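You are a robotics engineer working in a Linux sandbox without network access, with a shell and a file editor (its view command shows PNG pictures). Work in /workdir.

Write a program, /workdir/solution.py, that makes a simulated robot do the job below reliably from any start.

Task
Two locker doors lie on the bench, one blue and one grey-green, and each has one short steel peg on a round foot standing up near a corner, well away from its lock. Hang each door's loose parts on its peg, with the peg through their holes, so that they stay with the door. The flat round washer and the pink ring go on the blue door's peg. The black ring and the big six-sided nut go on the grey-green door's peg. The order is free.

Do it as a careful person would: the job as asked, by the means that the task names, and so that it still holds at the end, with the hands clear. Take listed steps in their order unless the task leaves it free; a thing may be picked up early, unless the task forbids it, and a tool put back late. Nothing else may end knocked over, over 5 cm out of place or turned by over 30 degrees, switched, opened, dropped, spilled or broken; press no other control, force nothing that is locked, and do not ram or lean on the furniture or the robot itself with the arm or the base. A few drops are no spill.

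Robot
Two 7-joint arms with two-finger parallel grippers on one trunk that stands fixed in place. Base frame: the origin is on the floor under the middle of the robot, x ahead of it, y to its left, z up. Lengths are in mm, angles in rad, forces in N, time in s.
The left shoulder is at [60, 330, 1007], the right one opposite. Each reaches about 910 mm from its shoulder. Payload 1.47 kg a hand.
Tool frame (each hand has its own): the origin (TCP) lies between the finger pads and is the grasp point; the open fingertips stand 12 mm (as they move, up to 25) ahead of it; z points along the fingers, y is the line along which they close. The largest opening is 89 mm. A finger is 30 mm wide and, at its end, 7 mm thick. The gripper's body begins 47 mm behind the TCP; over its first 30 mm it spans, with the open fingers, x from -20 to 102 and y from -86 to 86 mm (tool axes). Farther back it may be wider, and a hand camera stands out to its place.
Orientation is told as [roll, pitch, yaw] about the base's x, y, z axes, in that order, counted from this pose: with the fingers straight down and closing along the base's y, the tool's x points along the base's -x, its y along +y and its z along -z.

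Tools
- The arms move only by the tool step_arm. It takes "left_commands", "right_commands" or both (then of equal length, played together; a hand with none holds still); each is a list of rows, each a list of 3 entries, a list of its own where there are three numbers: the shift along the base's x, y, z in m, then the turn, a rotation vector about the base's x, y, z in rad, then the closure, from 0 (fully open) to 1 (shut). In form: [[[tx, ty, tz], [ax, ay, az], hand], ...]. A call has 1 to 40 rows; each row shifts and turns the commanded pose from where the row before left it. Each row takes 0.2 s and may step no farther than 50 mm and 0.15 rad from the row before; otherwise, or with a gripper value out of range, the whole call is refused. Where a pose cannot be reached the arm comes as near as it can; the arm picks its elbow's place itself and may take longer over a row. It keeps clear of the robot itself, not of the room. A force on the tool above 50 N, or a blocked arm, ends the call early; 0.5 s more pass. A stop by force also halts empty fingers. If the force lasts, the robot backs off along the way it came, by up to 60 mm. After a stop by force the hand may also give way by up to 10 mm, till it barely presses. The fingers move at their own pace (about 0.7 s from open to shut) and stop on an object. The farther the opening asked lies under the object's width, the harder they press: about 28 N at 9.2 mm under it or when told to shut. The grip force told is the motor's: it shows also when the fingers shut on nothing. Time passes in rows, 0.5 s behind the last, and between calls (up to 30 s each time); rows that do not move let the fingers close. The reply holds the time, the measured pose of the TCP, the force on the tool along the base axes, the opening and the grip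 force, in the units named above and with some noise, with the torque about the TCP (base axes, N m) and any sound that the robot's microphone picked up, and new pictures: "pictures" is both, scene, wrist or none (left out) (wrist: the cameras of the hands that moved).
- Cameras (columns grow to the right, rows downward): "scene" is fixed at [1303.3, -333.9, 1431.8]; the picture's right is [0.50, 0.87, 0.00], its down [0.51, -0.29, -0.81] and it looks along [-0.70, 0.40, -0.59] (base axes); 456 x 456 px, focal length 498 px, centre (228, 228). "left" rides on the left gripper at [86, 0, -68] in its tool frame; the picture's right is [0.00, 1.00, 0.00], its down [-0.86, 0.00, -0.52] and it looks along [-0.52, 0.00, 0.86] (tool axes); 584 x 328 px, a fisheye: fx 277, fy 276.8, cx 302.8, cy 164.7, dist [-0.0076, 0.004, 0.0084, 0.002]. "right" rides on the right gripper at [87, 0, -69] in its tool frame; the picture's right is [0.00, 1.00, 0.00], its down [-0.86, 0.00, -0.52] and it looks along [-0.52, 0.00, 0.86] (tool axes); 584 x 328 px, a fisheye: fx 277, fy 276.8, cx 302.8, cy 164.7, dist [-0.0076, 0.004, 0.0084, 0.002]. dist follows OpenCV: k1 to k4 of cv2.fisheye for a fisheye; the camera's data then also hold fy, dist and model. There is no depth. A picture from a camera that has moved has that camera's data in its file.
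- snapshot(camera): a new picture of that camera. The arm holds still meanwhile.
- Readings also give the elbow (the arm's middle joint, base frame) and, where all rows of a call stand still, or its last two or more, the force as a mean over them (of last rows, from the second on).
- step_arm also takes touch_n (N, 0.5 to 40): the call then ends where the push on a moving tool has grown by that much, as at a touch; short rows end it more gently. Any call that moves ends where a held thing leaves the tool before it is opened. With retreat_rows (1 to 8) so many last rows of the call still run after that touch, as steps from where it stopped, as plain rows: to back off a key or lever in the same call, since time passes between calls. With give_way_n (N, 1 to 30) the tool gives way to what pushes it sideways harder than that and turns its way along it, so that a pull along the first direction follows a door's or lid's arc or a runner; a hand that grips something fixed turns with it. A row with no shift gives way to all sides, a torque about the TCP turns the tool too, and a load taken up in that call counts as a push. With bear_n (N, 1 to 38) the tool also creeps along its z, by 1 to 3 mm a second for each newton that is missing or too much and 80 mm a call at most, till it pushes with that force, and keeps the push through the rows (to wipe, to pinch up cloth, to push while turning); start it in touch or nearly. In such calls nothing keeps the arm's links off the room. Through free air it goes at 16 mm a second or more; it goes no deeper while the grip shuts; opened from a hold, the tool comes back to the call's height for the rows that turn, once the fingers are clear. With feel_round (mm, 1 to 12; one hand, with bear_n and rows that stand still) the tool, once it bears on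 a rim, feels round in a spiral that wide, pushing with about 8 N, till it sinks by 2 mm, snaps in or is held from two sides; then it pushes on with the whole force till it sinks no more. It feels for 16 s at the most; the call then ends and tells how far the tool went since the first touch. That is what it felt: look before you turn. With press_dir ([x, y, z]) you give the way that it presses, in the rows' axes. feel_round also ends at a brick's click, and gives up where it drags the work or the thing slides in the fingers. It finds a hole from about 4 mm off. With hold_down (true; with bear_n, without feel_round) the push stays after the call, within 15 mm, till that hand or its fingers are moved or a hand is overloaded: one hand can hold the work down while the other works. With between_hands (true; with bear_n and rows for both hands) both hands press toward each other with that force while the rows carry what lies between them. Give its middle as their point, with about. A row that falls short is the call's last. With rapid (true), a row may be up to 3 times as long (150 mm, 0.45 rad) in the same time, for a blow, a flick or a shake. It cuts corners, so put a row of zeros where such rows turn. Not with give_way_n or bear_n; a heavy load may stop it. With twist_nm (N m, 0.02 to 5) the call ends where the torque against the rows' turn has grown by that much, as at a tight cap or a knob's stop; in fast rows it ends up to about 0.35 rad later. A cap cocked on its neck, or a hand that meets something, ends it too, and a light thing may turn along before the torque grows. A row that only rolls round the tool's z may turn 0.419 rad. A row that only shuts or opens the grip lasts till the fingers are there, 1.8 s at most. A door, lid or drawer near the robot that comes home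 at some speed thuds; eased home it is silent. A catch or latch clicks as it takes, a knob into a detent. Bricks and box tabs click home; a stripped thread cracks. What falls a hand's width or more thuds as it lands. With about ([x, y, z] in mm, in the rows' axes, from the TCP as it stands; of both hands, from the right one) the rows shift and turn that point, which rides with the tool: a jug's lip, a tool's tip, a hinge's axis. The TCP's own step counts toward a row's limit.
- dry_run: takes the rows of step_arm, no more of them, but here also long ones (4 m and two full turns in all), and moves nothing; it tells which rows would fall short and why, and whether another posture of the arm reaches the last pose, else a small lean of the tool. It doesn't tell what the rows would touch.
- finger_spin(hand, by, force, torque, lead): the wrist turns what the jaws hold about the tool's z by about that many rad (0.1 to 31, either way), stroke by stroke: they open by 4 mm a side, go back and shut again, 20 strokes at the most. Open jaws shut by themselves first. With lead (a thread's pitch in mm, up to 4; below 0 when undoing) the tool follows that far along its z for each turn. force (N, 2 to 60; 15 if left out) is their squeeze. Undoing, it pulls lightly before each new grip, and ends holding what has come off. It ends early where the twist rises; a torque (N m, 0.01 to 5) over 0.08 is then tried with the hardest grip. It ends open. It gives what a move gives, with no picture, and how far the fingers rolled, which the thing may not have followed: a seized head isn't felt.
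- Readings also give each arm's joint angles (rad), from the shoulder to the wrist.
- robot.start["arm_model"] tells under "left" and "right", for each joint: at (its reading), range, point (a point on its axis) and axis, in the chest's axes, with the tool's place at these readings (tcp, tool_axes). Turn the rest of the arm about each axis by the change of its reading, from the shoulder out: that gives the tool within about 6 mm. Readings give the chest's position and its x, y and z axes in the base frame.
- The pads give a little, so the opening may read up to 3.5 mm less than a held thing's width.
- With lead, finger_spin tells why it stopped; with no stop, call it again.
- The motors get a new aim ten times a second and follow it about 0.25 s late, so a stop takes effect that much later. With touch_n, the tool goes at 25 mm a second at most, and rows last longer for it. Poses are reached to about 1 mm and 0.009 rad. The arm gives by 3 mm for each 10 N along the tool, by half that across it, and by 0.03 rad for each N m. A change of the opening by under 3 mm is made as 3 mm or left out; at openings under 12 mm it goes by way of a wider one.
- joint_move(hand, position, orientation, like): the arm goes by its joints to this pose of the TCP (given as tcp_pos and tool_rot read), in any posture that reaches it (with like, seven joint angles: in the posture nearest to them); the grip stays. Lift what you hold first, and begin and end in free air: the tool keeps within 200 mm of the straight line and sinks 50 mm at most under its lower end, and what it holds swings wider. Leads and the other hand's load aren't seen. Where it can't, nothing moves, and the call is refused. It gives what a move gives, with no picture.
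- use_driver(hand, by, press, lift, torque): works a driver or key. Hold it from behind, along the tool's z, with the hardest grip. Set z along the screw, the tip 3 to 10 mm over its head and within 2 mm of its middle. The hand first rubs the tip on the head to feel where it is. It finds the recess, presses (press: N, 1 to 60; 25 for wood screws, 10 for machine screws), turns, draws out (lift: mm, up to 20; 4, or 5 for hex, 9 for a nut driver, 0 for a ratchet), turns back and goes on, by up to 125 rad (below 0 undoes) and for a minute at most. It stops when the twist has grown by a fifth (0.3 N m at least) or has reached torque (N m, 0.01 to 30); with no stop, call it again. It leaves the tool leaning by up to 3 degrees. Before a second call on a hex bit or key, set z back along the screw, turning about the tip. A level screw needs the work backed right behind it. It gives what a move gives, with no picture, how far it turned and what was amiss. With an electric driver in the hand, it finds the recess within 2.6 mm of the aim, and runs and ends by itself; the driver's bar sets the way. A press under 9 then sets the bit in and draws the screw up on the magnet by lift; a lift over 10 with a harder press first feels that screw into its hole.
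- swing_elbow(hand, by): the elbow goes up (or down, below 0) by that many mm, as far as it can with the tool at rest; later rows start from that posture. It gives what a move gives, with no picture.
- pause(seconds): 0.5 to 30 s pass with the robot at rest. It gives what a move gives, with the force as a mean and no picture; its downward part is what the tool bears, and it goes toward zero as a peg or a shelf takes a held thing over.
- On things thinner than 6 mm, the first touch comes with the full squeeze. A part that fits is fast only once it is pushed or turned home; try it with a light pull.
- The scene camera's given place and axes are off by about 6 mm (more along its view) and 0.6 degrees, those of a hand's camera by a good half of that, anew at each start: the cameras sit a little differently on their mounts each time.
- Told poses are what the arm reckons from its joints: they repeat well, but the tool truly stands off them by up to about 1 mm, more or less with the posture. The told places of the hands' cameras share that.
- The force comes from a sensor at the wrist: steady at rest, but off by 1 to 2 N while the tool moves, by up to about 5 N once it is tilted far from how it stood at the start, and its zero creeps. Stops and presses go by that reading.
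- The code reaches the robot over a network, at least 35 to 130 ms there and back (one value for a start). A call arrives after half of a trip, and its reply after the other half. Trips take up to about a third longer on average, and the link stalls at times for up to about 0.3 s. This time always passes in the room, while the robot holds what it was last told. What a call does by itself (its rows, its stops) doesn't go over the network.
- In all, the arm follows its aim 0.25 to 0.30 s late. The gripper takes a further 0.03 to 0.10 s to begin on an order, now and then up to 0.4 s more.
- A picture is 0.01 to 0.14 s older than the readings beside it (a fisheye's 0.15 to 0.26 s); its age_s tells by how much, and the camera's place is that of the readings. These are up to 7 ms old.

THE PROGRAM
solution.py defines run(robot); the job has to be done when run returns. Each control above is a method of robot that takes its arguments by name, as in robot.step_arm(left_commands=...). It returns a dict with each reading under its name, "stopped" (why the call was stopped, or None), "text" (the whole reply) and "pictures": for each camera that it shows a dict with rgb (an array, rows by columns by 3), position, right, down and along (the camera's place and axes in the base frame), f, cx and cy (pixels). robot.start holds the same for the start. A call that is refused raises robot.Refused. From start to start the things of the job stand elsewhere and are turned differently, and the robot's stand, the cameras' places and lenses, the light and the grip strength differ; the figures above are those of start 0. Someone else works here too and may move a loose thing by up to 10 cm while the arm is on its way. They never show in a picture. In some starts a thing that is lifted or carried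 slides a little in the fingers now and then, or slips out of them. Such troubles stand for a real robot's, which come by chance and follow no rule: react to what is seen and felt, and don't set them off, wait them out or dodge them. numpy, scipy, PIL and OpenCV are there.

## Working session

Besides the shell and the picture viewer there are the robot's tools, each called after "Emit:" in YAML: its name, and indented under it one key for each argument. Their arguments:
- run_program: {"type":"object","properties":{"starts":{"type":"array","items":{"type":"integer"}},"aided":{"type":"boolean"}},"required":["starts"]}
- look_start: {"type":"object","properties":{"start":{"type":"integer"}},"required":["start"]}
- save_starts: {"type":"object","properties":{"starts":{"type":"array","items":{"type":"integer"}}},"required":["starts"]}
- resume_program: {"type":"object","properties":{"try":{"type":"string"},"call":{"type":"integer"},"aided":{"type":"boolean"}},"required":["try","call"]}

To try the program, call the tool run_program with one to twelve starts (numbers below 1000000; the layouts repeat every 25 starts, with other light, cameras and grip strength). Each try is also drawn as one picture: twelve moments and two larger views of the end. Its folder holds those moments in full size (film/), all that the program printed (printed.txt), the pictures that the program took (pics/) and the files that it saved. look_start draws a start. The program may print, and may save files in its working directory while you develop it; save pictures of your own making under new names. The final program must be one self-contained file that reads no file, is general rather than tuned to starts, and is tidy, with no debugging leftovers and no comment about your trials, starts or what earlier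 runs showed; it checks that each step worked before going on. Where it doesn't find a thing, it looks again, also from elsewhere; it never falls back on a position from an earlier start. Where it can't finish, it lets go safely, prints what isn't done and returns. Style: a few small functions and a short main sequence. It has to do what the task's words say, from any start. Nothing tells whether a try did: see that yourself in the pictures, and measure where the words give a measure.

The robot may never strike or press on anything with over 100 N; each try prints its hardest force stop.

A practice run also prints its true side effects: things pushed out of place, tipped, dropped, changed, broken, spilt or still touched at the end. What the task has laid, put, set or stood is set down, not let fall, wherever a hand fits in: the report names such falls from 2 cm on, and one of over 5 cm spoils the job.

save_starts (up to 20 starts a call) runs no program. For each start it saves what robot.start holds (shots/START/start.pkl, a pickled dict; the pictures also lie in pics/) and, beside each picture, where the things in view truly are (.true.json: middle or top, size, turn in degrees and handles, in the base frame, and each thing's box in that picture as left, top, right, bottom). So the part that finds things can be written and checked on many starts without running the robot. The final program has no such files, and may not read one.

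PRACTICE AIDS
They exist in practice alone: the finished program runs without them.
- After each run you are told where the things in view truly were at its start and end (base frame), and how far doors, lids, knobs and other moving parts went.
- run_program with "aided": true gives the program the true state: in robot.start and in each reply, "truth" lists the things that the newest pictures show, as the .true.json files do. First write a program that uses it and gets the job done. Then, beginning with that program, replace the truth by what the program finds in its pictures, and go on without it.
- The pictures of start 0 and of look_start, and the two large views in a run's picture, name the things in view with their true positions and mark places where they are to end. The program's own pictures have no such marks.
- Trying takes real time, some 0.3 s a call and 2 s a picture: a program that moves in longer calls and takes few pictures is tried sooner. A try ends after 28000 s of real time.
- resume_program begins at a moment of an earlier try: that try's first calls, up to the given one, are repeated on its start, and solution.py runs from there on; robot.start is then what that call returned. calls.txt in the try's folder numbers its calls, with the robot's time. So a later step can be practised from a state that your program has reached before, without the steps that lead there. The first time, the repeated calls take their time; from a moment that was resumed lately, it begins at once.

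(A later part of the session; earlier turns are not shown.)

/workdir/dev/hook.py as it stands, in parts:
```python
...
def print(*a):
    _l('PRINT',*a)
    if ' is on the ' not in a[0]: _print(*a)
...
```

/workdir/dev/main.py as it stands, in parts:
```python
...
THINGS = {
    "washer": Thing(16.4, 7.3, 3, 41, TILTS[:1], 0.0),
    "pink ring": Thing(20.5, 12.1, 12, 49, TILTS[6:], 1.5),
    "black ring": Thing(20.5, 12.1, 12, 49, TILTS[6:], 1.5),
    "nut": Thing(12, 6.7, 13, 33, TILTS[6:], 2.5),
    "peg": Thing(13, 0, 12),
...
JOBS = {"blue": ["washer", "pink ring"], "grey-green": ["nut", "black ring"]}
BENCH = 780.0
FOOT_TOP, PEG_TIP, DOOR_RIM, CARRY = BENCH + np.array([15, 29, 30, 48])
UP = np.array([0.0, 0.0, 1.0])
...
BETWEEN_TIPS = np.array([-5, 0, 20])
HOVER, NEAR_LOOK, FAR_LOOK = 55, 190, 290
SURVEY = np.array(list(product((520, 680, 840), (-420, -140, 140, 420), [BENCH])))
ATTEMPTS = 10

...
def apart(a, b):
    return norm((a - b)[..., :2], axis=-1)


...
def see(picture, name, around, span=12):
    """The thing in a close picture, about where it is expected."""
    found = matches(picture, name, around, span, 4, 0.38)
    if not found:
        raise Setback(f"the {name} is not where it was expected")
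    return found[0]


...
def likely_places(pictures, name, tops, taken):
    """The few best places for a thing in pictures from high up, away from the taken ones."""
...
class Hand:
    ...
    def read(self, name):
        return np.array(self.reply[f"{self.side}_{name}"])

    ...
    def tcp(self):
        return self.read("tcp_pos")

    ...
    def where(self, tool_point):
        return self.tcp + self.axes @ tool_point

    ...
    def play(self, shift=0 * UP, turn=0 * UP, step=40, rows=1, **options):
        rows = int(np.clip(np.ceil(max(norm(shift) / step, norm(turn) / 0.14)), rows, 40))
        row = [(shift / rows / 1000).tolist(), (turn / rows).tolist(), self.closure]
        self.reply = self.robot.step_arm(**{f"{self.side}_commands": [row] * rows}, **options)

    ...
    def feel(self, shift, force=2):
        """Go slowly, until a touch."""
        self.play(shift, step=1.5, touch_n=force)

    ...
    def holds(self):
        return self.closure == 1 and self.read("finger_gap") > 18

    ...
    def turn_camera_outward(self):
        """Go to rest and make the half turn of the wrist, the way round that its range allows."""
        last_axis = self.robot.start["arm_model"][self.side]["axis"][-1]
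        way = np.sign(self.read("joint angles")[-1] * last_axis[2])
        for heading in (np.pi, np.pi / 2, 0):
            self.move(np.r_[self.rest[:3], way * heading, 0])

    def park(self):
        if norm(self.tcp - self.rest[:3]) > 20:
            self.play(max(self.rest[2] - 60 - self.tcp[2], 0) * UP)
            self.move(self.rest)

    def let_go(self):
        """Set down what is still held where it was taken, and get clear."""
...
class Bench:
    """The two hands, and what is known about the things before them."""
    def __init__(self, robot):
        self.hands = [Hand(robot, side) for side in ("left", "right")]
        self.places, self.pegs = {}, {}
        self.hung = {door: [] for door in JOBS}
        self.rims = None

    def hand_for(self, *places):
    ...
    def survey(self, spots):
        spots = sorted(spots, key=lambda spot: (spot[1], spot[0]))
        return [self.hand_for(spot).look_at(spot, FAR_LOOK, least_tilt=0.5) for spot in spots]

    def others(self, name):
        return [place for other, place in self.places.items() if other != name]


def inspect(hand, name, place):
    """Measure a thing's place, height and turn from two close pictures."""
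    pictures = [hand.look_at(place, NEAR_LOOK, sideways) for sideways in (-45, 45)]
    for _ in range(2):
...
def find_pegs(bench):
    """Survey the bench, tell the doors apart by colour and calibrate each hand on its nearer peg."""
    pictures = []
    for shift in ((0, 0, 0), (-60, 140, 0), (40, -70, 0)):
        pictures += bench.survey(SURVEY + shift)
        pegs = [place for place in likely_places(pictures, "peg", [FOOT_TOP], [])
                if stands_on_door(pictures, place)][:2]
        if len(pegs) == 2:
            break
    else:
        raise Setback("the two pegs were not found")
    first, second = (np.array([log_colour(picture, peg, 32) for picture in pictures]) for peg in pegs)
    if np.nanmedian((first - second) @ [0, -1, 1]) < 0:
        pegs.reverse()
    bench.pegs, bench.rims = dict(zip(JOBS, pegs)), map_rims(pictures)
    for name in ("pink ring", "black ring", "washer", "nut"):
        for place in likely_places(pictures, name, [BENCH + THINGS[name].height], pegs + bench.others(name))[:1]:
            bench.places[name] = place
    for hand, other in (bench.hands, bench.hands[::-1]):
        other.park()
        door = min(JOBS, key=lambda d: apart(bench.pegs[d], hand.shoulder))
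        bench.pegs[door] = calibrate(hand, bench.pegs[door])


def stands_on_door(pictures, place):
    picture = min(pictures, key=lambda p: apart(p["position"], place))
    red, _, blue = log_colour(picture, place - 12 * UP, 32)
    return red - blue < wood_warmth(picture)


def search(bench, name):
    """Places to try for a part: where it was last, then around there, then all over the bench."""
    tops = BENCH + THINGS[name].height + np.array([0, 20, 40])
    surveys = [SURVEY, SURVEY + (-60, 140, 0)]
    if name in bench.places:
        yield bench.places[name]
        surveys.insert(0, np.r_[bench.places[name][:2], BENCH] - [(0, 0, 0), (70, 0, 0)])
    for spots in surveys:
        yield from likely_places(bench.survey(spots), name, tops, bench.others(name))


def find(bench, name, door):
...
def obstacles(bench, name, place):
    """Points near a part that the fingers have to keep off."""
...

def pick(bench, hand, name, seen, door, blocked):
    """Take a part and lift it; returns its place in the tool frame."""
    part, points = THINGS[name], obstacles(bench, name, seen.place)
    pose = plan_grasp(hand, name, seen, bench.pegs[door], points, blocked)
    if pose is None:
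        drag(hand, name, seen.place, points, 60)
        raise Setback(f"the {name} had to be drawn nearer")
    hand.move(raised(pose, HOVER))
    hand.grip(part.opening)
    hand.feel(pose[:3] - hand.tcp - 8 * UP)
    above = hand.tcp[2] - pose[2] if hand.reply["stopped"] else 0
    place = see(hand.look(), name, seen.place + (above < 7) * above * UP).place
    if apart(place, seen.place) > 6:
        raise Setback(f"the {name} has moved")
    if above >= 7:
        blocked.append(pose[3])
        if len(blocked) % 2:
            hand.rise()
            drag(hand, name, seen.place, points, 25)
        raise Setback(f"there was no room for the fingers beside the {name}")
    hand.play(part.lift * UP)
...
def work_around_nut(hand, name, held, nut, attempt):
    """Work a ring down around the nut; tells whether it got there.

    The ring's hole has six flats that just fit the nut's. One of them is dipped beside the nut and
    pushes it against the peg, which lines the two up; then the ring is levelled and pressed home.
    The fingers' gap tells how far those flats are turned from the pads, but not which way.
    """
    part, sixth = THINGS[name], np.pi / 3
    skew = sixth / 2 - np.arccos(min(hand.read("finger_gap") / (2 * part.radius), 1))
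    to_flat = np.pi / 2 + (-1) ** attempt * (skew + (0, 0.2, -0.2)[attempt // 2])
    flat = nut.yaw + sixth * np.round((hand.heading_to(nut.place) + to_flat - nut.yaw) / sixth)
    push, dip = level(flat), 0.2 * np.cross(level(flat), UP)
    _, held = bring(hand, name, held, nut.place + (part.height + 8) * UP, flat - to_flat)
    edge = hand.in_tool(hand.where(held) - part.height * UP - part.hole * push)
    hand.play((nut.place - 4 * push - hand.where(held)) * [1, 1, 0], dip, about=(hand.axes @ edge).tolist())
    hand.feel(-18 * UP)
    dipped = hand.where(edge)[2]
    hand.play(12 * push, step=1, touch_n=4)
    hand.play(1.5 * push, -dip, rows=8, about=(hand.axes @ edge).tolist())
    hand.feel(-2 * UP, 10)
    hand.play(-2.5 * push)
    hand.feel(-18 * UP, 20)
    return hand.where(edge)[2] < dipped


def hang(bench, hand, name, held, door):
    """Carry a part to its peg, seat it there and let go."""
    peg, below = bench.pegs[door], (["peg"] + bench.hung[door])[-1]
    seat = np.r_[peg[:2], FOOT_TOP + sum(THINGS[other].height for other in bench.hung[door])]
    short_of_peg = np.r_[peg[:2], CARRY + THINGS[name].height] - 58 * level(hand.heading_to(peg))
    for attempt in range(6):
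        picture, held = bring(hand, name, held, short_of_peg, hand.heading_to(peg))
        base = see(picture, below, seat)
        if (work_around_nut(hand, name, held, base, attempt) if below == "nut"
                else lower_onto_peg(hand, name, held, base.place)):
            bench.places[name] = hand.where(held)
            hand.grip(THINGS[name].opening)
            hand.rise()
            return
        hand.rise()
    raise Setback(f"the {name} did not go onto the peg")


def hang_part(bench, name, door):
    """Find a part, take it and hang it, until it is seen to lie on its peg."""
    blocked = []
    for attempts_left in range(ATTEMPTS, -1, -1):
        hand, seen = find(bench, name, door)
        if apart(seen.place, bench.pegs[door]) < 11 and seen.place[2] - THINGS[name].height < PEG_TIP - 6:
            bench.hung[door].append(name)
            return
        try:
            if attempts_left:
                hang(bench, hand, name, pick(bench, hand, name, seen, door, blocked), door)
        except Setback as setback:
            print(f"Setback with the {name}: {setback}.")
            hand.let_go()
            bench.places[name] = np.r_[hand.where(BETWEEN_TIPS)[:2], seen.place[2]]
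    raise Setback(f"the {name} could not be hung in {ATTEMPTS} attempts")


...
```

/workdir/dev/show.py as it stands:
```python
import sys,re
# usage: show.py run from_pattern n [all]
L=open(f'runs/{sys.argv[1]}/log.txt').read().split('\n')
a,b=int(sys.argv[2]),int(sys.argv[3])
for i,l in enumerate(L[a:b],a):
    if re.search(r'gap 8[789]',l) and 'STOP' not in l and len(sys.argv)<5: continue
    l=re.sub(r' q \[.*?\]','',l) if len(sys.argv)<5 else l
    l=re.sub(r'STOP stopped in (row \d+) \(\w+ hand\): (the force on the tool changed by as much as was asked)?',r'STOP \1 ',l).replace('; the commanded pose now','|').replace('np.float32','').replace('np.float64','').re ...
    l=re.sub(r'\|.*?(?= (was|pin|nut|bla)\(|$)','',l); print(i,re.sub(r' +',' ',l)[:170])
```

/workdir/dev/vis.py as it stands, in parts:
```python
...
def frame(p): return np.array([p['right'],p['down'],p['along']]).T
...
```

View /workdir/start0/pics/000_scene.png

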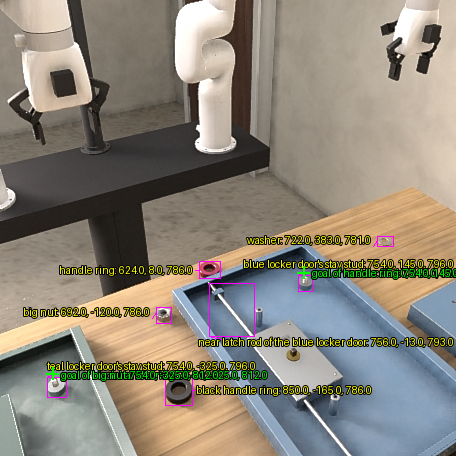

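```bash
cd /workdir && for s in 26 28 29; do n=$(grep -n '^WORK_AROUND_NUT b' runs/014_start$s/log.txt | head -1 | cut -d: -f1); echo == $s $n; python3 dev/show.py 014_start$s $((n-1)) $((n+17)); done
```

```text
== 26 362
361 WORK_AROUND_NUT black ring [-9.89 0.33 16.54]
362  392.3 r tcp [724.5 -360.1 848.3] rot [-0.0 0.45 3.08] gap 35.6 F [-0.2 0.2 0.2] bla(721,-360,819 y-2 t0) nut(720,-360,795 y58 t0)
363  393.7 r tcp [724.0 -360.0 847.9] rot [-0.0 0.45 3.07] gap 35.6 F [-0.5 0.5 0.0] PIC63 bla(721,-360,818 y-2 t0) nut(720,-360,795 y58 t0)
364  see 63 black ring 0.62 [722.52 -360.43 828.7] d [0.25 -0.25 0.0] ERR [1.5 -0.4 -2.3] tilt 0
365  395.6 r tcp [723.1 -369.2 849.6] rot [-0.22 0.44 2.97] gap 35.6 F [-0.2 0.1 0.2] bla(720,-365,817 y-2 t12) nut(720,-360,795 y58 t0)
366  398.3 r tcp [722.7 -369.3 836.4] rot [-0.22 0.44 2.97] gap 35.6 F [0.0 0.4 0.4] STOP row 11 bla(720,-365,804 y-2 t12) nut(720,-360,795 y58 t0)
367  401.2 r tcp [722.7 -363.4 836.7] rot [-0.21 0.44 2.97] gap 35.6 F [-0.2 -0.8 0.1] STOP row 11 bla(720,-359,804 y-3 t11) nut(720,-357,795 y57 t0)
368  403.4 r tcp [723.5 -357.2 835.6] rot [0.0 0.46 3.07] gap 35.6 F [0.4 -3.2 1.9] bla(720,-357,806 y-2 t0) nut(720,-357,795 y58 t0)
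369  404.4 r tcp [723.5 -357.1 834.8] rot [0.01 0.46 3.07] gap 35.6 F [-0.2 -3.0 2.8] bla(720,-357,805 y-2 t0) nut(720,-357,795 y57 t0)
370  405.2 r tcp [723.6 -357.2 833.6] rot [0.0 0.45 3.07] gap 35.6 F [-0.3 -1.5 2.7] bla(720,-357,804 y-2 t0) nut(720,-357,795 y58 t0)
371  408.2 r tcp [724.0 -357.2 824.3] rot [0.0 0.46 3.07] gap 35.6 F [-4.4 -0.1 13.2] bla(721,-357,795 y-3 t0) nut(721,-357,795 y57 t0)
372 WORK_AROUND_NUT -> True
373  410.9 r tcp [723.3 -358.0 824.0] rot [0.0 0.45 3.07] gap 48.8 F [0.0 0.3 0.2] bla(721,-357,795 y-3 t0) nut(721,-357,795 y57 t0)
374  412.1 r tcp [723.0 -357.9 849.7] rot [0.0 0.45 3.07] gap 48.8 F [-0.3 0.3 0.2] bla(721,-357,795 y-3 t0) nut(721,-357,795 y57 t0)
375 HANG -> None
376 INSPECT black ring [722.47 -357.47 805.08]
== 28 405
404 WORK_AROUND_NUT black ring [-5.94 1.91 19.36]
405  484.2 r tcp [607.5 -408.4 841.8] rot [0.0 1.15 2.68] gap 40.3 F [-0.4 -0.2 0.1] bla(620,-415,817 y131 t0) nut(620,-416,795 y171 t0)
406  485.6 r tcp [607.6 -408.3 842.0] rot [0.0 1.15 2.68] gap 40.3 F [-0.6 -0.3 0.2] PIC86 bla(620,-415,817 y131 t0) nut(620,-416,795 y171 t0)
407  see 86 black ring 0.6 [620.36 -417.15 828.7] d [0.0 -0.25 0.0] ERR [0.4 -2.1 -1.3] tilt 0
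408  486.8 r tcp [606.9 -418.1 845.1] rot [-0.39 1.05 2.33] gap 40.3 F [-0.1 -0.1 0.0] bla(620,-421,815 y132 t12) nut(620,-416,795 y171 t0)
409  489.5 r tcp [606.8 -418.0 832.9] rot [-0.39 1.05 2.33] gap 40.3 F [0.0 -0.1 1.0] STOP row 11 bla(620,-421,803 y132 t11) nut(620,-416,795 y171 t0)
410  491.9 r tcp [606.3 -414.4 833.3] rot [-0.38 1.05 2.33] gap 40.3 F [-0.2 -1.3 0.7] STOP row 9 bla(619,-418,803 y132 t11) nut(620,-414,795 y170 t0)
411  494.1 r tcp [607.3 -409.1 832.1] rot [-0.0 1.16 2.67] gap 40.3 F [-0.6 -3.0 5.4] bla(620,-416,808 y131 t0) nut(621,-414,795 y170 t0)
412  495.1 r tcp [607.2 -409.1 832.0] rot [-0.0 1.16 2.66] gap 40.3 F [-1.0 -2.6 8.6] bla(620,-416,808 y131 t0) nut(621,-414,795 y170 t0)
413  495.9 r tcp [607.3 -409.3 832.0] rot [-0.01 1.16 2.66] gap 40.3 F [-1.5 -0.1 8.8] bla(620,-416,808 y131 t0) nut(621,-414,795 y170 t0)
414  498.9 r tcp [607.4 -410.0 822.5] rot [-0.02 1.16 2.65] gap 39.3 F [-2.5 0.7 23.0] bla(620,-417,808 y139 t0) nut(620,-414,795 y177 t0)
415 WORK_AROUND_NUT -> True
416  501.4 r tcp [607.4 -409.5 822.0] rot [-0.02 1.16 2.65] gap 48.9 F [-0.3 0.1 0.4] bla(619,-416,808 y154 t0) nut(620,-414,795 y-175 t0)
417  503.5 r tcp [607.3 -408.6 840.5] rot [-0.0 1.15 2.67] gap 48.9 F [-0.1 -0.1 0.6] bla(619,-416,808 y154 t0) nut(620,-414,795 y-175 t0)
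418 HANG -> None
419 INSPECT black ring [620.35 -418.56 809.35]
== 29 281
280 WORK_AROUND_NUT black ring [-8.18 0.34 17.25]
281  305.2 r tcp [671.4 -407.4 846.4] rot [0.0 0.45 2.99] gap 35.9 F [0.3 0.0 0.4] bla(671,-408,818 y-67 t0) nut(670,-407,795 y173 t0)
282  306.6 r tcp [670.6 -407.6 846.4] rot [0.0 0.45 2.99] gap 35.9 F [0.4 0.1 0.0] PIC52 bla(671,-408,817 y-67 t0) nut(670,-407,795 y173 t0)
283  see 52 black ring 0.65 [670.91 -408.01 827.31] d [0.25 0.0 0.0] ERR [-0.1 -0.0 -2.7] tilt 0
284  307.8 r tcp [669.2 -417.1 848.8] rot [-0.22 0.44 2.9] gap 35.9 F [0.2 0.0 0.3] bla(670,-413,815 y-66 t12) nut(670,-407,795 y173 t0)
285  310.5 r tcp [669.5 -416.9 836.0] rot [-0.21 0.44 2.9] gap 35.9 F [0.0 0.0 0.7] STOP row 11 bla(670,-413,802 y-66 t11) nut(670,-407,795 y173 t0)
286  313.3 r tcp [669.4 -410.3 836.3] rot [-0.21 0.44 2.9] gap 35.9 F [0.0 -0.5 0.6] STOP row 11 bla(670,-406,803 y-66 t11) nut(670,-405,795 y173 t0)
287  315.5 r tcp [671.0 -404.4 834.9] rot [0.01 0.45 3.0] gap 35.9 F [1.0 -2.9 1.6] bla(671,-405,806 y-67 t0) nut(671,-405,795 y173 t0)
288  316.5 r tcp [670.8 -404.3 833.5] rot [0.01 0.45 3.0] gap 35.9 F [0.4 -2.9 2.8] bla(671,-405,805 y-67 t0) nut(671,-405,795 y173 t0)
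289  317.3 r tcp [670.0 -404.7 832.8] rot [0.0 0.45 3.0] gap 35.9 F [0.8 -0.9 1.9] bla(670,-405,804 y-67 t0) nut(670,-405,795 y173 t0)
290  320.3 r tcp [671.0 -404.5 823.5] rot [0.01 0.45 3.0] gap 35.9 F [-6.6 -1.4 17.4] bla(671,-405,795 y-67 t0) nut(671,-405,795 y173 t0)
291 WORK_AROUND_NUT -> True
292  322.2 r tcp [670.2 -404.4 823.5] rot [0.01 0.45 3.0] gap 48.9 F [0.2 0.2 0.2] bla(671,-405,795 y-67 t0) nut(671,-405,795 y173 t0)
293  323.5 r tcp [670.1 -404.7 849.6] rot [0.0 0.44 2.99] gap 48.9 F [0.1 -0.1 0.2] bla(671,-405,795 y-67 t0) nut(671,-405,795 y173 t0)
294 HANG -> None
295 INSPECT black ring [671.14 -405.02 804.41]
```

```bash
cd /workdir && cp dev/main.py dev/main_v2.py && python3 - <<'EOF'
s=open('dev/main.py').read()
def rep(a,b):
    global s
    assert s.count(a)==1,(s.count(a),a)
    s=s.replace(a,b)
rep('''SURVEY = np.array(list(product((520, 680, 840), (-420, -140, 140, 420), [BENCH])))
''','''SURVEY = np.array([(480 + 200 * row, -490 + 105 * row + 210 * column, BENCH)
                   for row in range(3) for column in range(6 - row)])
SECOND_SURVEY = SURVEY + (-50, -70, 0)
''')
rep('''        self.rims = None
''','''        self.attempts = {name: 0 for name in THINGS}
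        self.blocked = {name: [] for name in THINGS}  # headings that left no room for the fingers
        self.rims = None
''')
rep('''    def others(self, name):
        return [place for other, place in self.places.items() if other != name]
''','''    def others(self, name):
        return [place for other, place in self.places.items() if other != name]

    def to_do(self):
        return [(name, door) for door, names in JOBS.items() for name in names
                if name not in self.hung[door] and self.attempts[name] < ATTEMPTS]
''')
rep('''    for shift in ((0, 0, 0), (-60, 140, 0), (40, -70, 0)):
        pictures += bench.survey(SURVEY + shift)
''','''    for spots in (SURVEY, SECOND_SURVEY):
        pictures += bench.survey(spots)
''')
rep('''    surveys = [SURVEY, SURVEY + (-60, 140, 0)]
''','''    surveys = [SECOND_SURVEY, SURVEY]
''')
rep('''        surveys.insert(0, np.r_[bench.places[name][:2], BENCH] - [(0, 0, 0), (70, 0, 0)])
''','''        surveys.insert(0, spots_around(bench.places[name]))
''')
rep('''def search(bench, name):
''','''def spots_around(place):
    return np.r_[place[:2], BENCH] + [(0, 0, 0), (-80, -40, 0), (-80, 40, 0)]


def recheck_peg(bench, door):
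    """Have the part that was hung last looked at again; if the peg is bare, find the peg again."""
    if bench.hung[door]:
        bench.hung[door].pop()
        return
    pictures = bench.survey(spots_around(bench.pegs[door]))
    for place in likely_places(pictures, "peg", [FOOT_TOP], list(bench.places.values())):
        if apart(place, bench.pegs[door]) < 150 and stands_on_door(pictures, place):
            bench.pegs[door] = place
            return


def search(bench, name):
''')
rep('''def pick(bench, hand, name, seen, door, blocked):
    """Take a part and lift it; returns its place in the tool frame."""
    part, points = THINGS[name], obstacles(bench, name, seen.place)
''','''def pick(bench, hand, name, seen, door):
    """Take a part and lift it; returns its place in the tool frame."""
    part, points, blocked = THINGS[name], obstacles(bench, name, seen.place), bench.blocked[name]
''')
rep('''    above = hand.tcp[2] - pose[2] if hand.reply["stopped"] else 0
''','''    drawn_back = 0.0027 * (part.opening - 19) ** 2 * np.cos(pose[4])  # the tips move on arcs
    above = hand.tcp[2] + drawn_back - pose[2] if hand.reply["stopped"] else 0
''')
rep('''    if apart(place, seen.place) > 6:''','''    if apart(place, seen.place) > 6:''')
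rep('''    dipped = hand.where(edge)[2]
''','')
rep('''    hand.feel(-2 * UP, 10)
    hand.play(-2.5 * push)
    hand.feel(-18 * UP, 20)
    return hand.where(edge)[2] < dipped
''','''    levelled = hand.tcp[2]
    hand.feel(-3 * UP, 6)
    if hand.tcp[2] > levelled - 1.2:
        return False
    hand.play(-4 * push)
    hand.feel(-16 * UP, 15)
    return True
''')
rep('''        base = see(picture, below, seat)
''','''        base = see(picture, below, seat, 20)
''')
i=s.index('def hang_part(')
s=s[:i]+'''def lies_on_peg(name, place, peg):
    part = THINGS[name]
    return apart(place, peg) < part.radius and place[2] - part.height < PEG_TIP - 6


def work_on(bench, name, door):
    """Find a part. It counts as hung once it is seen on its peg; until then, take it there."""
    hand, seen = find(bench, name, door)
    if lies_on_peg(name, seen.place, bench.pegs[door]):
        bench.hung[door].append(name)
        return
    bench.attempts[name] += 1
    try:
        hang(bench, hand, name, pick(bench, hand, name, seen, door), door)
    except Setback as setback:
        print(f"Setback with the {name}: {setback}.")
        failed_at_peg = hand.holds()
        hand.let_go()
        bench.places[name] = np.r_[hand.where(BETWEEN_TIPS)[:2], seen.place[2]]
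        if failed_at_peg:
            recheck_peg(bench, door)


def run(robot):
    bench = Bench(robot)
    try:
        for hand in bench.hands:
            hand.turn_camera_outward()
        find_pegs(bench)
        while bench.to_do():
            name, door = bench.to_do()[0]
            try:
                work_on(bench, name, door)
            except Setback as setback:
                print(f"Setback with the {name}: {setback}.")
                bench.attempts[name] += ATTEMPTS // 2
        for hand in bench.hands:
            hand.park()
    except (Setback, robot.Refused) as setback:
        print(f"Stopping: {setback}.")
        for hand in bench.hands:
            hand.let_go()
    for door, names in JOBS.items():
        for name in names:
            print(f"The {name} is {'on' if name in bench.hung[door] else 'NOT seen on'} the {door} door's peg.")
'''
open('dev/main.py','w').write(s)
EOF
python3 -c "
import sys; sys.path.insert(0,'dev'); import main as M; print(M.SURVEY[:, :2].tolist(), M.SURVEY.mean(0))"
grep -h 'see .* \(washer\|nut\|pink ring\|black ring\)' runs/014_start*/log.txt | awk '{print}' | head -0
for s in 26 28 29 32; do grep -n -A9 '^PICK [a-z]' runs/014_start$s/log.txt | grep 'see ' | cut -c1-120; done
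```

```text
[[480.0, -490.0], [480.0, -280.0], [480.0, -70.0], [480.0, 140.0], [480.0, 350.0], [480.0, 560.0], [680.0, -385.0], [680.0, -175.0], [680.0, 35.0], [680.0, 245.0], [680.0, 455.0], [880.0, -280.0], [880.0, -70.0], [880.0, 140.0], [880.0, 350.0]] [653.33333333  35.         780.        ]
164-    see 30 washer 0.89 [701.95, 440.67, 781.6] d [0.0, 0.0, 0.0] ERR [2.0, -0.3, -1.4] tilt 0
215-    see 38 pink ring FAILED around [728.91, -166.89, 790.46] [698.0, -245.0, 786.0]
250-    see 45 pink ring 0.81 [699.17, -244.59, 790.16] d [-0.25, -0.25, 0.0] ERR [1.2, 0.4, -1.8] tilt 0
303-    see 53 nut 0.79 [670.29, -209.04, 792.8] d [0.25, -0.25, 0.0] ERR [2.3, -0.0, -0.2] tilt 0
352-    see 61 black ring 0.82 [854.68, -185.86, 790.4] d [-0.25, -0.25, 0.0] ERR [1.7, 0.1, -1.6] tilt 0
118-    see 26 washer 0.89 [691.98, 160.52, 781.9] d [0.75, 0.0, 0.0] ERR [1.0, -1.5, -1.1] tilt 0
169-    see 34 pink ring 0.76 [581.58, -254.69, 789.5] d [-1.75, -1.0, 0.0] ERR [-1.4, -1.7, -2.5] tilt 0
282-    see 66 nut FAILED around [500.01, -285.77, 792.5] [539.0, -326.0, 786.0]
317-    see 73 nut 0.79 [538.83, -326.8, 790.89] d [-0.25, 0.0, 0.0] ERR [-0.2, -0.8, -2.1] tilt 0
346-    see 76 nut 0.78 [557.33, -308.33, 792.4] d [0.0, -0.75, 0.0] ERR [0.3, -1.3, -0.6] tilt 0
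395-    see 84 black ring 0.79 [929.74, -218.6, 790.73] d [0.75, -0.25, 0.0] ERR [0.7, -0.6, -1.3] tilt 0
437-    see 89 black ring 0.68 [618.95, -417.48, 819.66] d [-0.75, -0.75, 0.0] ERR [-0.0, -1.5, -0.3] tilt 0
479-    see 94 black ring 0.71 [619.41, -418.61, 819.2] d [-0.75, -1.0, 0.0] ERR [-0.6, -1.6, -0.8] tilt 0
118-    see 26 washer 0.87 [603.93, 217.28, 781.7] d [0.0, 0.0, 0.0] ERR [1.9, -0.7, -1.3] tilt 0
169-    see 34 pink ring 0.85 [585.52, -300.67, 789.6] d [-1.25, 0.0, 0.0] ERR [-0.5, -0.7, -2.4] tilt 0
222-    see 42 nut 0.78 [551.08, -500.77, 792.2] d [-0.75, 0.0, 0.0] ERR [0.1, -0.8, -0.8] tilt 0
271-    see 50 black ring 0.84 [868.88, -281.9, 789.7] d [-1.0, -0.25, 0.0] ERR [-0.1, -0.9, -2.3] tilt 0
118-    see 26 washer 0.87 [588.86, 395.16, 781.8] d [-0.25, 0.0, 0.0] ERR [-0.1, -1.8, -1.2] tilt 0
169-    see 34 pink ring 0.83 [701.77, -178.15, 789.8] d [-1.25, -0.25, 0.0] ERR [-1.2, -2.2, -2.2] tilt 0
222-    see 42 nut 0.84 [631.2, -244.84, 792.5] d [0.75, -0.25, 0.0] ERR [0.2, -1.8, -0.5] tilt 0
271-    see 50 black ring 0.78 [795.88, -227.04, 789.9] d [-0.5, -0.5, 0.0] ERR [-1.1, -2.0, -2.1] tilt 0
```

```bash
cd /workdir && python3 - <<'EOF'
s=open('dev/main.py').read()
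def rep(a,b):
    global s
    assert s.count(a)==1,(s.count(a),a)
    s=s.replace(a,b)
rep('''        base = see(picture, below, seat, 20)
''','''        base = see(picture, below, seat, 20)
        peg[:2] = base.place[:2]
''')
open('dev/main.py','w').write(s)
EOF
cat dev/main.py dev/hook.py > solution.py && python3 -m py_compile solution.py
```

```text
(no output)
```

Emit:
run_program:
  starts: [35,36,37,39,40,41]
  aided: true

```text
start 35: the program ran to its end; ended at 351 s after 174 calls; force stops 0; side effects: none; picture: runs/015_start35/film.png
truly, at the start (base frame, mm): washer middle [618.0, 264.0, 781.0], turned -118.0 degrees; blue locker door's stay stud middle [670.0, 97.0, 796.0], turned -90.0 degrees; handle ring middle [643.0, -177.0, 786.0], turned -20.0 degrees; black handle ring middle [808.0, -179.0, 786.0], turned -75.0 degrees; teal locker door's stay stud middle [670.0, -373.0, 796.0], turned -90.0 degrees; big nut middle [604.0, -275.0, 786.0], turned -126.0 degrees; near latch rod of the blue locker door middle [672.0, -61.0, 793.0], slid to 0.0 (shut 0.0, open 16.0); blue locker door middle [810.0, 12.0, 795.0], turned -90.0 degrees; latch spindle of the blue locker door middle [810.0, -33.0, 809.0], turned to 0.0 degrees (shut 0.0, open 60.0)
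truly, at the end (base frame, mm): washer middle [670.0, 98.0, 796.0], turned -134.0 degrees; blue locker door's stay stud middle [670.0, 97.0, 796.0], turned -90.0 degrees; handle ring middle [670.0, 98.0, 804.0], turned -45.0 degrees; black handle ring middle [671.0, -371.0, 801.0], turned -125.0 degrees; teal locker door's stay stud middle [670.0, -373.0, 796.0], turned -90.0 degrees; big nut middle [671.0, -371.0, 801.0], turned -125.0 degrees; near latch rod of the teal locker door middle [672.0, -531.0, 793.0], slid to 0.0 (shut 0.0, open 16.0); slotted screw middle [710.0, -503.0, 822.0], turned 90.0 degrees; lock cover middle [810.0, -503.0, 804.0], turned -90.0 degrees; teal locker door middle [810.0, -458.0, 795.0], turned -90.0 degrees
truly, parts that move: near latch rod of the blue locker door slides from 0 (shut) to 16 (open) mm: 0 at the start, 0 to 0 on the way, 0 at the end; latch spindle of the blue locker door turns from 0 (shut) to 60 (open) degrees: 0 at the start, 0 to 0 on the way, 0 at the end; near latch rod of the teal locker door slides from 0 (shut) to 16 (open) mm: 0 at the start, 0 to 0 on the way, 0 at the end; right bench drawer slides from 0 (shut) to 328 (open) mm: 0 at the start, 0 to 0 on the way, 0 at the end; middle bench drawer slides from 0 (shut) to 328 (open) mm: 0 at the start, 0 to 0 on the way, 0 at the end; far latch rod of the teal locker door slides from 0 (shut) to 16 (open) mm: 0 at the start, 0 to 0 on the way, 0 at the end; far latch rod of the blue locker door slides from 0 (shut) to 16 (open) mm: -0 at the start, -0 to -0 on the way, 0 at the end; left bench drawer slides from 0 (shut) to 328 (open) mm: 0 at the start, 0 to 0 on the way, 0 at the end
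TRUE washer [0, 1] z795 t0 | pink ring [0, 1] z798 t0 | nut [1, 2] z795 t0 | black ring [1, 2] z795 t0

start 36: the program ran to its end; ended at 511 s after 255 calls; force stops 0; side effects: none; picture: runs/015_start36/film.png
truly, at the start (base frame, mm): washer middle [734.0, 435.0, 781.0], turned -100.0 degrees; blue locker door's stay stud middle [670.0, 162.0, 796.0], turned -90.0 degrees; handle ring middle [685.0, -193.0, 786.0], turned -17.0 degrees; black handle ring middle [860.0, -134.0, 786.0], turned 75.0 degrees; teal locker door's stay stud middle [670.0, -308.0, 796.0], turned -90.0 degrees; big nut middle [569.0, -172.0, 786.0], turned -131.0 degrees; near latch rod of the blue locker door middle [672.0, 4.0, 793.0], slid to 0.0 (shut 0.0, open 16.0); near latch rod of the teal locker door middle [672.0, -466.0, 793.0], slid to 0.0 (shut 0.0, open 16.0); middle bench drawer middle [690.0, -140.0, 650.0], slid to 0.0 (shut 0.0, open 328.0)
truly, at the end (base frame, mm): washer middle [670.0, 162.0, 796.0], turned -128.0 degrees; blue locker door's stay stud middle [670.0, 162.0, 796.0], turned -90.0 degrees; handle ring middle [671.0, 163.0, 804.0], turned 17.0 degrees; black handle ring middle [669.0, -306.0, 801.0], turned 65.0 degrees; teal locker door's stay stud middle [670.0, -308.0, 796.0], turned -90.0 degrees; big nut middle [669.0, -306.0, 801.0], turned -115.0 degrees; near latch rod of the teal locker door middle [672.0, -466.0, 793.0], slid to 0.0 (shut 0.0, open 16.0); slotted screw middle [710.0, -438.0, 822.0], turned 90.0 degrees; lock cover middle [810.0, -438.0, 804.0], turned -90.0 degrees; teal locker door middle [810.0, -393.0, 795.0], turned -90.0 degrees
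truly, parts that move: near latch rod of the blue locker door slides from 0 (shut) to 16 (open) mm: 0 at the start, 0 to 0 on the way, -0 at the end; near latch rod of the teal locker door slides from 0 (shut) to 16 (open) mm: 0 at the start, 0 to 0 on the way, 0 at the end; middle bench drawer slides from 0 (shut) to 328 (open) mm: 0 at the start, 0 to 0 on the way, 0 at the end; right bench drawer slides from 0 (shut) to 328 (open) mm: 0 at the start, 0 to 0 on the way, 0 at the end; far latch rod of the teal locker door slides from 0 (shut) to 16 (open) mm: 0 at the start, 0 to 0 on the way, 0 at the end; far latch rod of the blue locker door slides from 0 (shut) to 16 (open) mm: -0 at the start, -0 to -0 on the way, -0 at the end; latch spindle of the blue locker door turns from 0 (shut) to 60 (open) degrees: 0 at the start, 0 to 0 on the way, -0 at the end; left bench drawer slides from 0 (shut) to 328 (open) mm: 0 at the start, 0 to 0 on the way, 0 at the end
Setback with the black ring: the black ring did not go onto the peg.
TRUE washer [0, 0] z795 t0 | pink ring [1, 1] z798 t0 | nut [-1, 2] z795 t0 | black ring [-1, 2] z795 t0

start 37: the program ran to its end; ended at 454 s after 236 calls; force stops 0; side effects: none; picture: runs/015_start37/film.png
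truly, at the start (base frame, mm): washer middle [670.0, 274.0, 781.0], turned 128.0 degrees; blue locker door's stay stud middle [620.0, 140.0, 796.0], turned -90.0 degrees; handle ring middle [707.0, -203.0, 786.0], turned -55.0 degrees; black handle ring middle [800.0, -166.0, 786.0], turned -150.0 degrees; teal locker door's stay stud middle [620.0, -330.0, 796.0], turned -90.0 degrees; big nut middle [505.0, -148.0, 786.0], turned -125.0 degrees; near latch rod of the blue locker door middle [622.0, -18.0, 793.0], slid to 0.0 (shut 0.0, open 16.0); latch spindle of the blue locker door middle [760.0, 10.0, 809.0], turned to 0.0 degrees (shut 0.0, open 60.0); blue locker door middle [760.0, 55.0, 795.0], turned -90.0 degrees; left bench drawer middle [640.0, 253.0, 650.0], slid to 0.0 (shut 0.0, open 328.0); slotted screw middle [660.0, -460.0, 822.0], turned 90.0 degrees; near latch rod of the teal locker door middle [622.0, -488.0, 793.0], slid to 0.0 (shut 0.0, open 16.0)
truly, at the end (base frame, mm): washer middle [619.0, 140.0, 796.0], turned 107.0 degrees; blue locker door's stay stud middle [620.0, 140.0, 796.0], turned -90.0 degrees; handle ring middle [619.0, 140.0, 804.0], turned -41.0 degrees; black handle ring middle [620.0, -329.0, 801.0], turned 178.0 degrees; teal locker door's stay stud middle [620.0, -330.0, 796.0], turned -90.0 degrees; big nut middle [620.0, -329.0, 802.0], turned -122.0 degrees; near latch rod of the teal locker door middle [622.0, -488.0, 793.0], slid to 0.0 (shut 0.0, open 16.0); slotted screw middle [660.0, -460.0, 822.0], turned 90.0 degrees; lock cover middle [760.0, -460.0, 804.0], turned -90.0 degrees; teal locker door middle [760.0, -415.0, 795.0], turned -90.0 degrees
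truly, parts that move: near latch rod of the blue locker door slides from 0 (shut) to 16 (open) mm: 0 at the start, 0 to 0 on the way, 0 at the end; latch spindle of the blue locker door turns from 0 (shut) to 60 (open) degrees: 0 at the start, 0 to 0 on the way, 0 at the end; left bench drawer slides from 0 (shut) to 328 (open) mm: 0 at the start, 0 to 0 on the way, 0 at the end; near latch rod of the teal locker door slides from 0 (shut) to 16 (open) mm: 0 at the start, 0 to 0 on the way, 0 at the end; middle bench drawer slides from 0 (shut) to 328 (open) mm: 0 at the start, 0 to 0 on the way, 0 at the end; right bench drawer slides from 0 (shut) to 328 (open) mm: 0 at the start, 0 to 0 on the way, 0 at the end; far latch rod of the teal locker door slides from 0 (shut) to 16 (open) mm: 0 at the start, 0 to 0 on the way, 0 at the end; far latch rod of the blue locker door slides from 0 (shut) to 16 (open) mm: -0 at the start, -0 to -0 on the way, 0 at the end
Setback with the pink ring: the pink ring slipped out of the fingers.
Setback with the pink ring: stopped in row 15 (right hand): the held thing left the tool.
Setback with the pink ring: there was no room for the fingers beside the pink ring.
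TRUE washer [-1, 0] z795 t0 | pink ring [-1, 0] z798 t0 | nut [0, 1] z795 t0 | black ring [0, 1] z795 t0

start 39: the program ran to its end; ended at 637 s after 310 calls; force stops 0; side effects: none; picture: runs/015_start39/film.png
truly, at the start (base frame, mm): washer middle [677.0, 497.0, 781.0], turned -70.0 degrees; blue locker door's stay stud middle [670.0, 126.0, 796.0], turned -90.0 degrees; handle ring middle [628.0, -158.0, 786.0], turned 172.0 degrees; black handle ring middle [857.0, -237.0, 786.0], turned 35.0 degrees; teal locker door's stay stud middle [670.0, -344.0, 796.0], turned -90.0 degrees; big nut middle [667.0, -246.0, 786.0], turned 46.0 degrees; near latch rod of the blue locker door middle [672.0, -32.0, 793.0], slid to 0.0 (shut 0.0, open 16.0)
truly, at the end (base frame, mm): washer middle [672.0, 140.0, 796.0], turned -105.0 degrees; blue locker door's stay stud middle [674.0, 141.0, 796.0], turned -92.0 degrees; handle ring middle [670.0, 141.0, 804.0], turned -17.0 degrees; black handle ring middle [670.0, -341.0, 802.0], turned 54.0 degrees; teal locker door's stay stud middle [670.0, -344.0, 796.0], turned -90.0 degrees; big nut middle [670.0, -341.0, 801.0], turned 54.0 degrees; near latch rod of the teal locker door middle [672.0, -502.0, 793.0], slid to 0.0 (shut 0.0, open 16.0); slotted screw middle [710.0, -474.0, 822.0], turned 90.0 degrees; lock cover middle [810.0, -474.0, 804.0], turned -90.0 degrees; teal locker door middle [810.0, -429.0, 795.0], turned -90.0 degrees
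truly, parts that move: near latch rod of the blue locker door slides from 0 (shut) to 16 (open) mm: 0 at the start, 0 to 0 on the way, 0 at the end; near latch rod of the teal locker door slides from 0 (shut) to 16 (open) mm: 0 at the start, 0 to 0 on the way, 0 at the end; middle bench drawer slides from 0 (shut) to 328 (open) mm: 0 at the start, 0 to 0 on the way, 0 at the end; far latch rod of the teal locker door slides from 0 (shut) to 16 (open) mm: 0 at the start, 0 to 0 on the way, -0 at the end; latch spindle of the blue locker door turns from 0 (shut) to 60 (open) degrees: 0 at the start, 0 to 0 on the way, 0 at the end; far latch rod of the blue locker door slides from 0 (shut) to 16 (open) mm: -0 at the start, -0 to -0 on the way, 0 at the end; left bench drawer slides from 0 (shut) to 328 (open) mm: 0 at the start, 0 to 0 on the way, 0 at the end; vice jaw slides from 0 (shut) to 80 (open) mm: 0 at the start, 0 to 0 on the way, 0 at the end
Setback with the pink ring: stopped in row 8 (left hand): the held thing left the tool.
Setback with the pink ring: there was no room for the fingers beside the pink ring.
Setback with the pink ring: there was no room for the fingers beside the pink ring.
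Setback with the pink ring: there was no room for the fingers beside the pink ring.
Setback with the pink ring: there was no room for the fingers beside the pink ring.
Setback with the black ring: stopped in row 4 (right hand): the held thing left the tool.
Setback with the black ring: there was no room for the fingers beside the black ring.
TRUE washer [-2, -1] z795 t0 | pink ring [-4, 0] z798 t0 | nut [0, 3] z795 t0 | black ring [0, 3] z796 t0

start 40: the program ran to its end; ended at 380 s after 190 calls; force stops 0; side effects: none; picture: runs/015_start40/film.png
truly, at the start (base frame, mm): washer middle [578.0, 538.0, 781.0], turned -172.0 degrees; blue locker door's stay stud middle [559.0, 145.0, 796.0], turned -90.0 degrees; handle ring middle [621.0, -137.0, 786.0], turned 53.0 degrees; black handle ring middle [765.0, -173.0, 786.0], turned -78.0 degrees; teal locker door's stay stud middle [559.0, -325.0, 796.0], turned -90.0 degrees; big nut middle [597.0, -230.0, 786.0], turned 62.0 degrees; near latch rod of the blue locker door middle [561.0, -13.0, 793.0], slid to 0.0 (shut 0.0, open 16.0); latch spindle of the blue locker door middle [699.0, 15.0, 809.0], turned to 0.0 degrees (shut 0.0, open 60.0); blue locker door middle [699.0, 60.0, 795.0], turned -90.0 degrees; slotted screw middle [599.0, -455.0, 822.0], turned 90.0 degrees; near latch rod of the teal locker door middle [561.0, -483.0, 793.0], slid to 0.0 (shut 0.0, open 16.0); middle bench drawer middle [640.0, -190.0, 650.0], slid to 0.0 (shut 0.0, open 328.0); teal locker door middle [699.0, -410.0, 795.0], turned -90.0 degrees; lock cover middle [699.0, -455.0, 804.0], turned -90.0 degrees
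truly, at the end (base frame, mm): washer middle [558.0, 145.0, 796.0], turned 145.0 degrees; blue locker door's stay stud middle [559.0, 145.0, 796.0], turned -90.0 degrees; handle ring middle [559.0, 145.0, 804.0], turned 104.0 degrees; black handle ring middle [559.0, -324.0, 801.0], turned -117.0 degrees; teal locker door's stay stud middle [559.0, -325.0, 796.0], turned -90.0 degrees; big nut middle [559.0, -324.0, 801.0], turned 3.0 degrees; slotted screw middle [599.0, -455.0, 822.0], turned 90.0 degrees; near latch rod of the teal locker door middle [561.0, -483.0, 793.0], slid to 0.0 (shut 0.0, open 16.0); lock cover middle [699.0, -455.0, 804.0], turned -90.0 degrees; teal locker door middle [699.0, -410.0, 795.0], turned -90.0 degrees; hardwood block middle [779.0, -635.0, 805.0], turned -177.0 degrees; punch middle [799.0, -735.0, 791.0], turned -3.0 degrees; right bench drawer middle [640.0, -684.0, 650.0], slid to 0.0 (shut 0.0, open 328.0); far latch rod of the teal locker door middle [837.0, -483.0, 793.0], slid to 0.0 (shut 0.0, open 16.0)
truly, parts that move: near latch rod of the blue locker door slides from 0 (shut) to 16 (open) mm: 0 at the start, 0 to 0 on the way, 0 at the end; latch spindle of the blue locker door turns from 0 (shut) to 60 (open) degrees: 0 at the start, 0 to 0 on the way, -0 at the end; near latch rod of the teal locker door slides from 0 (shut) to 16 (open) mm: 0 at the start, 0 to 0 on the way, 0 at the end; middle bench drawer slides from 0 (shut) to 328 (open) mm: 0 at the start, 0 to 0 on the way, 0 at the end; right bench drawer slides from 0 (shut) to 328 (open) mm: 0 at the start, 0 to 0 on the way, 0 at the end; far latch rod of the teal locker door slides from 0 (shut) to 16 (open) mm: 0 at the start, 0 to 0 on the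 way, 0 at the end; far latch rod of the blue locker door slides from 0 (shut) to 16 (open) mm: -0 at the start, -0 to -0 on the way, -0 at the end; left bench drawer slides from 0 (shut) to 328 (open) mm: 0 at the start, 0 to 0 on the way, 0 at the end
Setback with the nut: there was no room for the fingers beside the nut.
TRUE washer [-1, 0] z795 t0 | pink ring [0, 0] z798 t0 | nut [0, 1] z795 t0 | black ring [0, 1] z795 t0

start 41: the program ran to its end; ended at 890 s after 436 calls; force stops 0; side effects: big nut tipped; teal door cover was pushed out of place; teal door was pushed out of place; picture: runs/015_start41/film.png
truly, at the start (base frame, mm): washer middle [635.0, 392.0, 781.0], turned 53.0 degrees; blue locker door's stay stud middle [608.0, 95.0, 796.0], turned -90.0 degrees; handle ring middle [615.0, -187.0, 786.0], turned -34.0 degrees; black handle ring middle [895.0, -244.0, 786.0], turned -105.0 degrees; teal locker door's stay stud middle [608.0, -375.0, 796.0], turned -90.0 degrees; big nut middle [771.0, -226.0, 786.0], turned 107.0 degrees; near latch rod of the blue locker door middle [610.0, -63.0, 793.0], slid to 0.0 (shut 0.0, open 16.0); latch spindle of the blue locker door middle [748.0, -35.0, 809.0], turned to 0.0 degrees (shut 0.0, open 60.0); blue locker door middle [748.0, 10.0, 795.0], turned -90.0 degrees; slotted screw middle [648.0, -505.0, 822.0], turned 90.0 degrees
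truly, at the end (base frame, mm): blue locker door's stay stud middle [608.0, 95.0, 796.0], turned -90.0 degrees; handle ring middle [608.0, 95.0, 804.0], turned -22.0 degrees; black handle ring middle [663.0, -404.0, 801.0], turned -127.0 degrees; teal locker door's stay stud middle [663.0, -404.0, 796.0], turned -91.0 degrees; big nut middle [627.0, -396.0, 795.0], turned 87.0 degrees; near latch rod of the teal locker door middle [662.0, -562.0, 793.0], slid to 0.0 (shut 0.0, open 16.0); slotted screw middle [700.0, -534.0, 822.0], turned 89.0 degrees; lock cover middle [800.0, -536.0, 804.0], turned -91.0 degrees; teal locker door middle [801.0, -491.0, 795.0], turned -91.0 degrees
truly, parts that move: near latch rod of the blue locker door slides from 0 (shut) to 16 (open) mm: 0 at the start, 0 to 0 on the way, 0 at the end; latch spindle of the blue locker door turns from 0 (shut) to 60 (open) degrees: 0 at the start, 0 to 0 on the way, 0 at the end; near latch rod of the teal locker door slides from 0 (shut) to 16 (open) mm: 0 at the start, 0 to 0 on the way, 0 at the end; far latch rod of the teal locker door slides from 0 (shut) to 16 (open) mm: 0 at the start, 0 to 0 on the way, 0 at the end; middle bench drawer slides from 0 (shut) to 328 (open) mm: 0 at the start, 0 to 0 on the way, 0 at the end; far latch rod of the blue locker door slides from 0 (shut) to 16 (open) mm: -0 at the start, -0 to -0 on the way, 0 at the end; left bench drawer slides from 0 (shut) to 328 (open) mm: 0 at the start, 0 to 0 on the way, 0 at the end; vice jaw slides from 0 (shut) to 80 (open) mm: 0 at the start, 0 to 0 on the way, 0 at the end
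Setback with the black ring: the nut is not where it was expected.
Setback with the nut: the nut was not found.
Setback with the nut: the nut was not found.
Setback with the black ring: the peg is not where it was expected.
Setback with the black ring: the right hand fell short of its goal.
The nut is NOT seen on the grey-green door's peg.
TRUE washer [0, -1] z795 t0 | pink ring [0, 0] z798 t0 | nut [-36, 8] z777 t90 | black ring [0, 0] z795 t0
```

```bash
cd /workdir && grep -n '^[A-Z]' runs/015_start41/log.txt | grep -v 'INSPECT [a-z]\|LIKELY_PLACES [a-z]\|PLAN_GRASP [a-z]' | cut -c1-150 | sed -n 28,110p
```

```text
196:HANG -> None
208:INSPECT -> Match(score=np.float32(0.8084062), place=array([606.15180012,  93.23451332, 809.4485021 ]), yaw=np.float64(0.0))
220:INSPECT -> Match(score=np.float32(0.8729038), place=array([ 770.9779135 , -227.30834245,  795.18636526]), yaw=np.float64(0.30543261909900765))
221:PICK nut grey-green
223:PLAN_GRASP -> [770.15, -227.12, 810.88, -0.22, 0.3]
232:PICK -> [-4.54, 0.92, 16.59]
233:HANG nut [-4.54, 0.92, 16.59] grey-green
238:LOWER_ONTO_PEG nut [-4.54, 0.92, 16.59] [607.32, -376.79, 795.0]
246:LOWER_ONTO_PEG -> True
249:HANG -> None
259:INSPECT -> Match(score=np.float32(0.8366101), place=array([ 606.97496221, -376.54827259,  807.64168224]), yaw=np.float64(0.4363323129985824))
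269:INSPECT -> Match(score=np.float32(0.8076136), place=array([ 894.30204148, -246.20985317,  792.11037695]), yaw=np.float64(0.0))
270:PICK black ring grey-green
272:PLAN_GRASP -> [890.32, -246.61, 809.54, 0.1, 0.6]
281:PICK -> [-7.31, -0.41, 15.51]
282:HANG black ring [-7.31, -0.41, 15.51] grey-green
287:WORK_AROUND_NUT black ring [-5.81, 0.18, 16.53]
296:WORK_AROUND_NUT -> False
302:HANG SETBACK the nut is not where it was expected
303:PRINT Setback with the black ring: the nut is not where it was expected.
316:INSPECT SETBACK the nut is not where it was expected
324:LIKELY_PLACES -> []
358:LIKELY_PLACES -> []
394:LIKELY_PLACES -> []
395:PRINT Setback with the nut: the nut was not found.
404:INSPECT SETBACK the nut is not where it was expected
412:LIKELY_PLACES -> []
446:LIKELY_PLACES -> []
482:LIKELY_PLACES -> []
483:PRINT Setback with the nut: the nut was not found.
495:INSPECT -> Match(score=np.float32(0.80507874), place=array([ 896.66242797, -248.31718922,  803.68739806]), yaw=np.float64(0.0))
496:PICK black ring grey-green
498:PLAN_GRASP -> [892.68, -248.71, 821.12, 0.1, 0.6]
507:PICK -> [-2.43, -0.14, 9.87]
508:HANG black ring [-2.43, -0.14, 9.87] grey-green
513:LOWER_ONTO_PEG black ring [-2.15, 0.84, 10.06] [607.57, -376.54, 795.0]
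523:LOWER_ONTO_PEG -> False
529:LOWER_ONTO_PEG black ring [-2.75, 1.15, 9.66] [621.57, -385.29, 795.0]
538:LOWER_ONTO_PEG -> False
544:HANG SETBACK the peg is not where it was expected
545:PRINT Setback with the black ring: the peg is not where it was expected.
559:LIKELY_PLACES -> [[634.0, -392.0, 795.0], [579.0, -356.0, 795.0]]
569:INSPECT -> Match(score=np.float32(0.77874255), place=array([ 895.62328877, -248.98629495,  804.21737272]), yaw=np.float64(0.0))
570:PICK black ring grey-green
572:PLAN_GRASP -> [891.64, -249.37, 821.65, 0.1, 0.6]
581:PICK -> [-1.94, -0.23, 10.06]
582:HANG black ring [-1.94, -0.23, 10.06] grey-green
587:LOWER_ONTO_PEG black ring [-1.47, 0.47, 10.38] [633.67, -391.52, 795.0]
596:LOWER_ONTO_PEG -> False
602:LOWER_ONTO_PEG black ring [-1.49, 0.22, 10.37] [646.67, -396.77, 795.0]
606:LOWER_ONTO_PEG SETBACK the right hand fell short of its goal
607:HANG SETBACK the right hand fell short of its goal
608:PRINT Setback with the black ring: the right hand fell short of its goal.
622:LIKELY_PLACES -> [[662.0, -405.0, 795.0]]
632:INSPECT -> Match(score=np.float32(0.785532), place=array([ 896.60373237, -246.86436167,  793.11041124]), yaw=np.float64(0.0))
633:PICK black ring grey-green
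635:PLAN_GRASP -> [892.62, -247.26, 810.54, 0.1, 0.6]
644:PICK -> [-6.12, 0.65, 15.83]
645:HANG black ring [-6.12, 0.65, 15.83] grey-green
650:LOWER_ONTO_PEG black ring [-5.5, 0.56, 16.26] [662.15, -405.21, 795.0]
658:LOWER_ONTO_PEG -> True
661:HANG -> None
671:INSPECT -> Match(score=np.float32(0.8025712), place=array([ 663.29994568, -405.23120367,  808.23563476]), yaw=np.float64(0.0))
674:PRINT The washer is on the blue door's peg.
675:PRINT The pink ring is on the blue door's peg.
676:PRINT The nut is NOT seen on the grey-green door's peg.
677:PRINT The black ring is on the grey-green door's peg.
```

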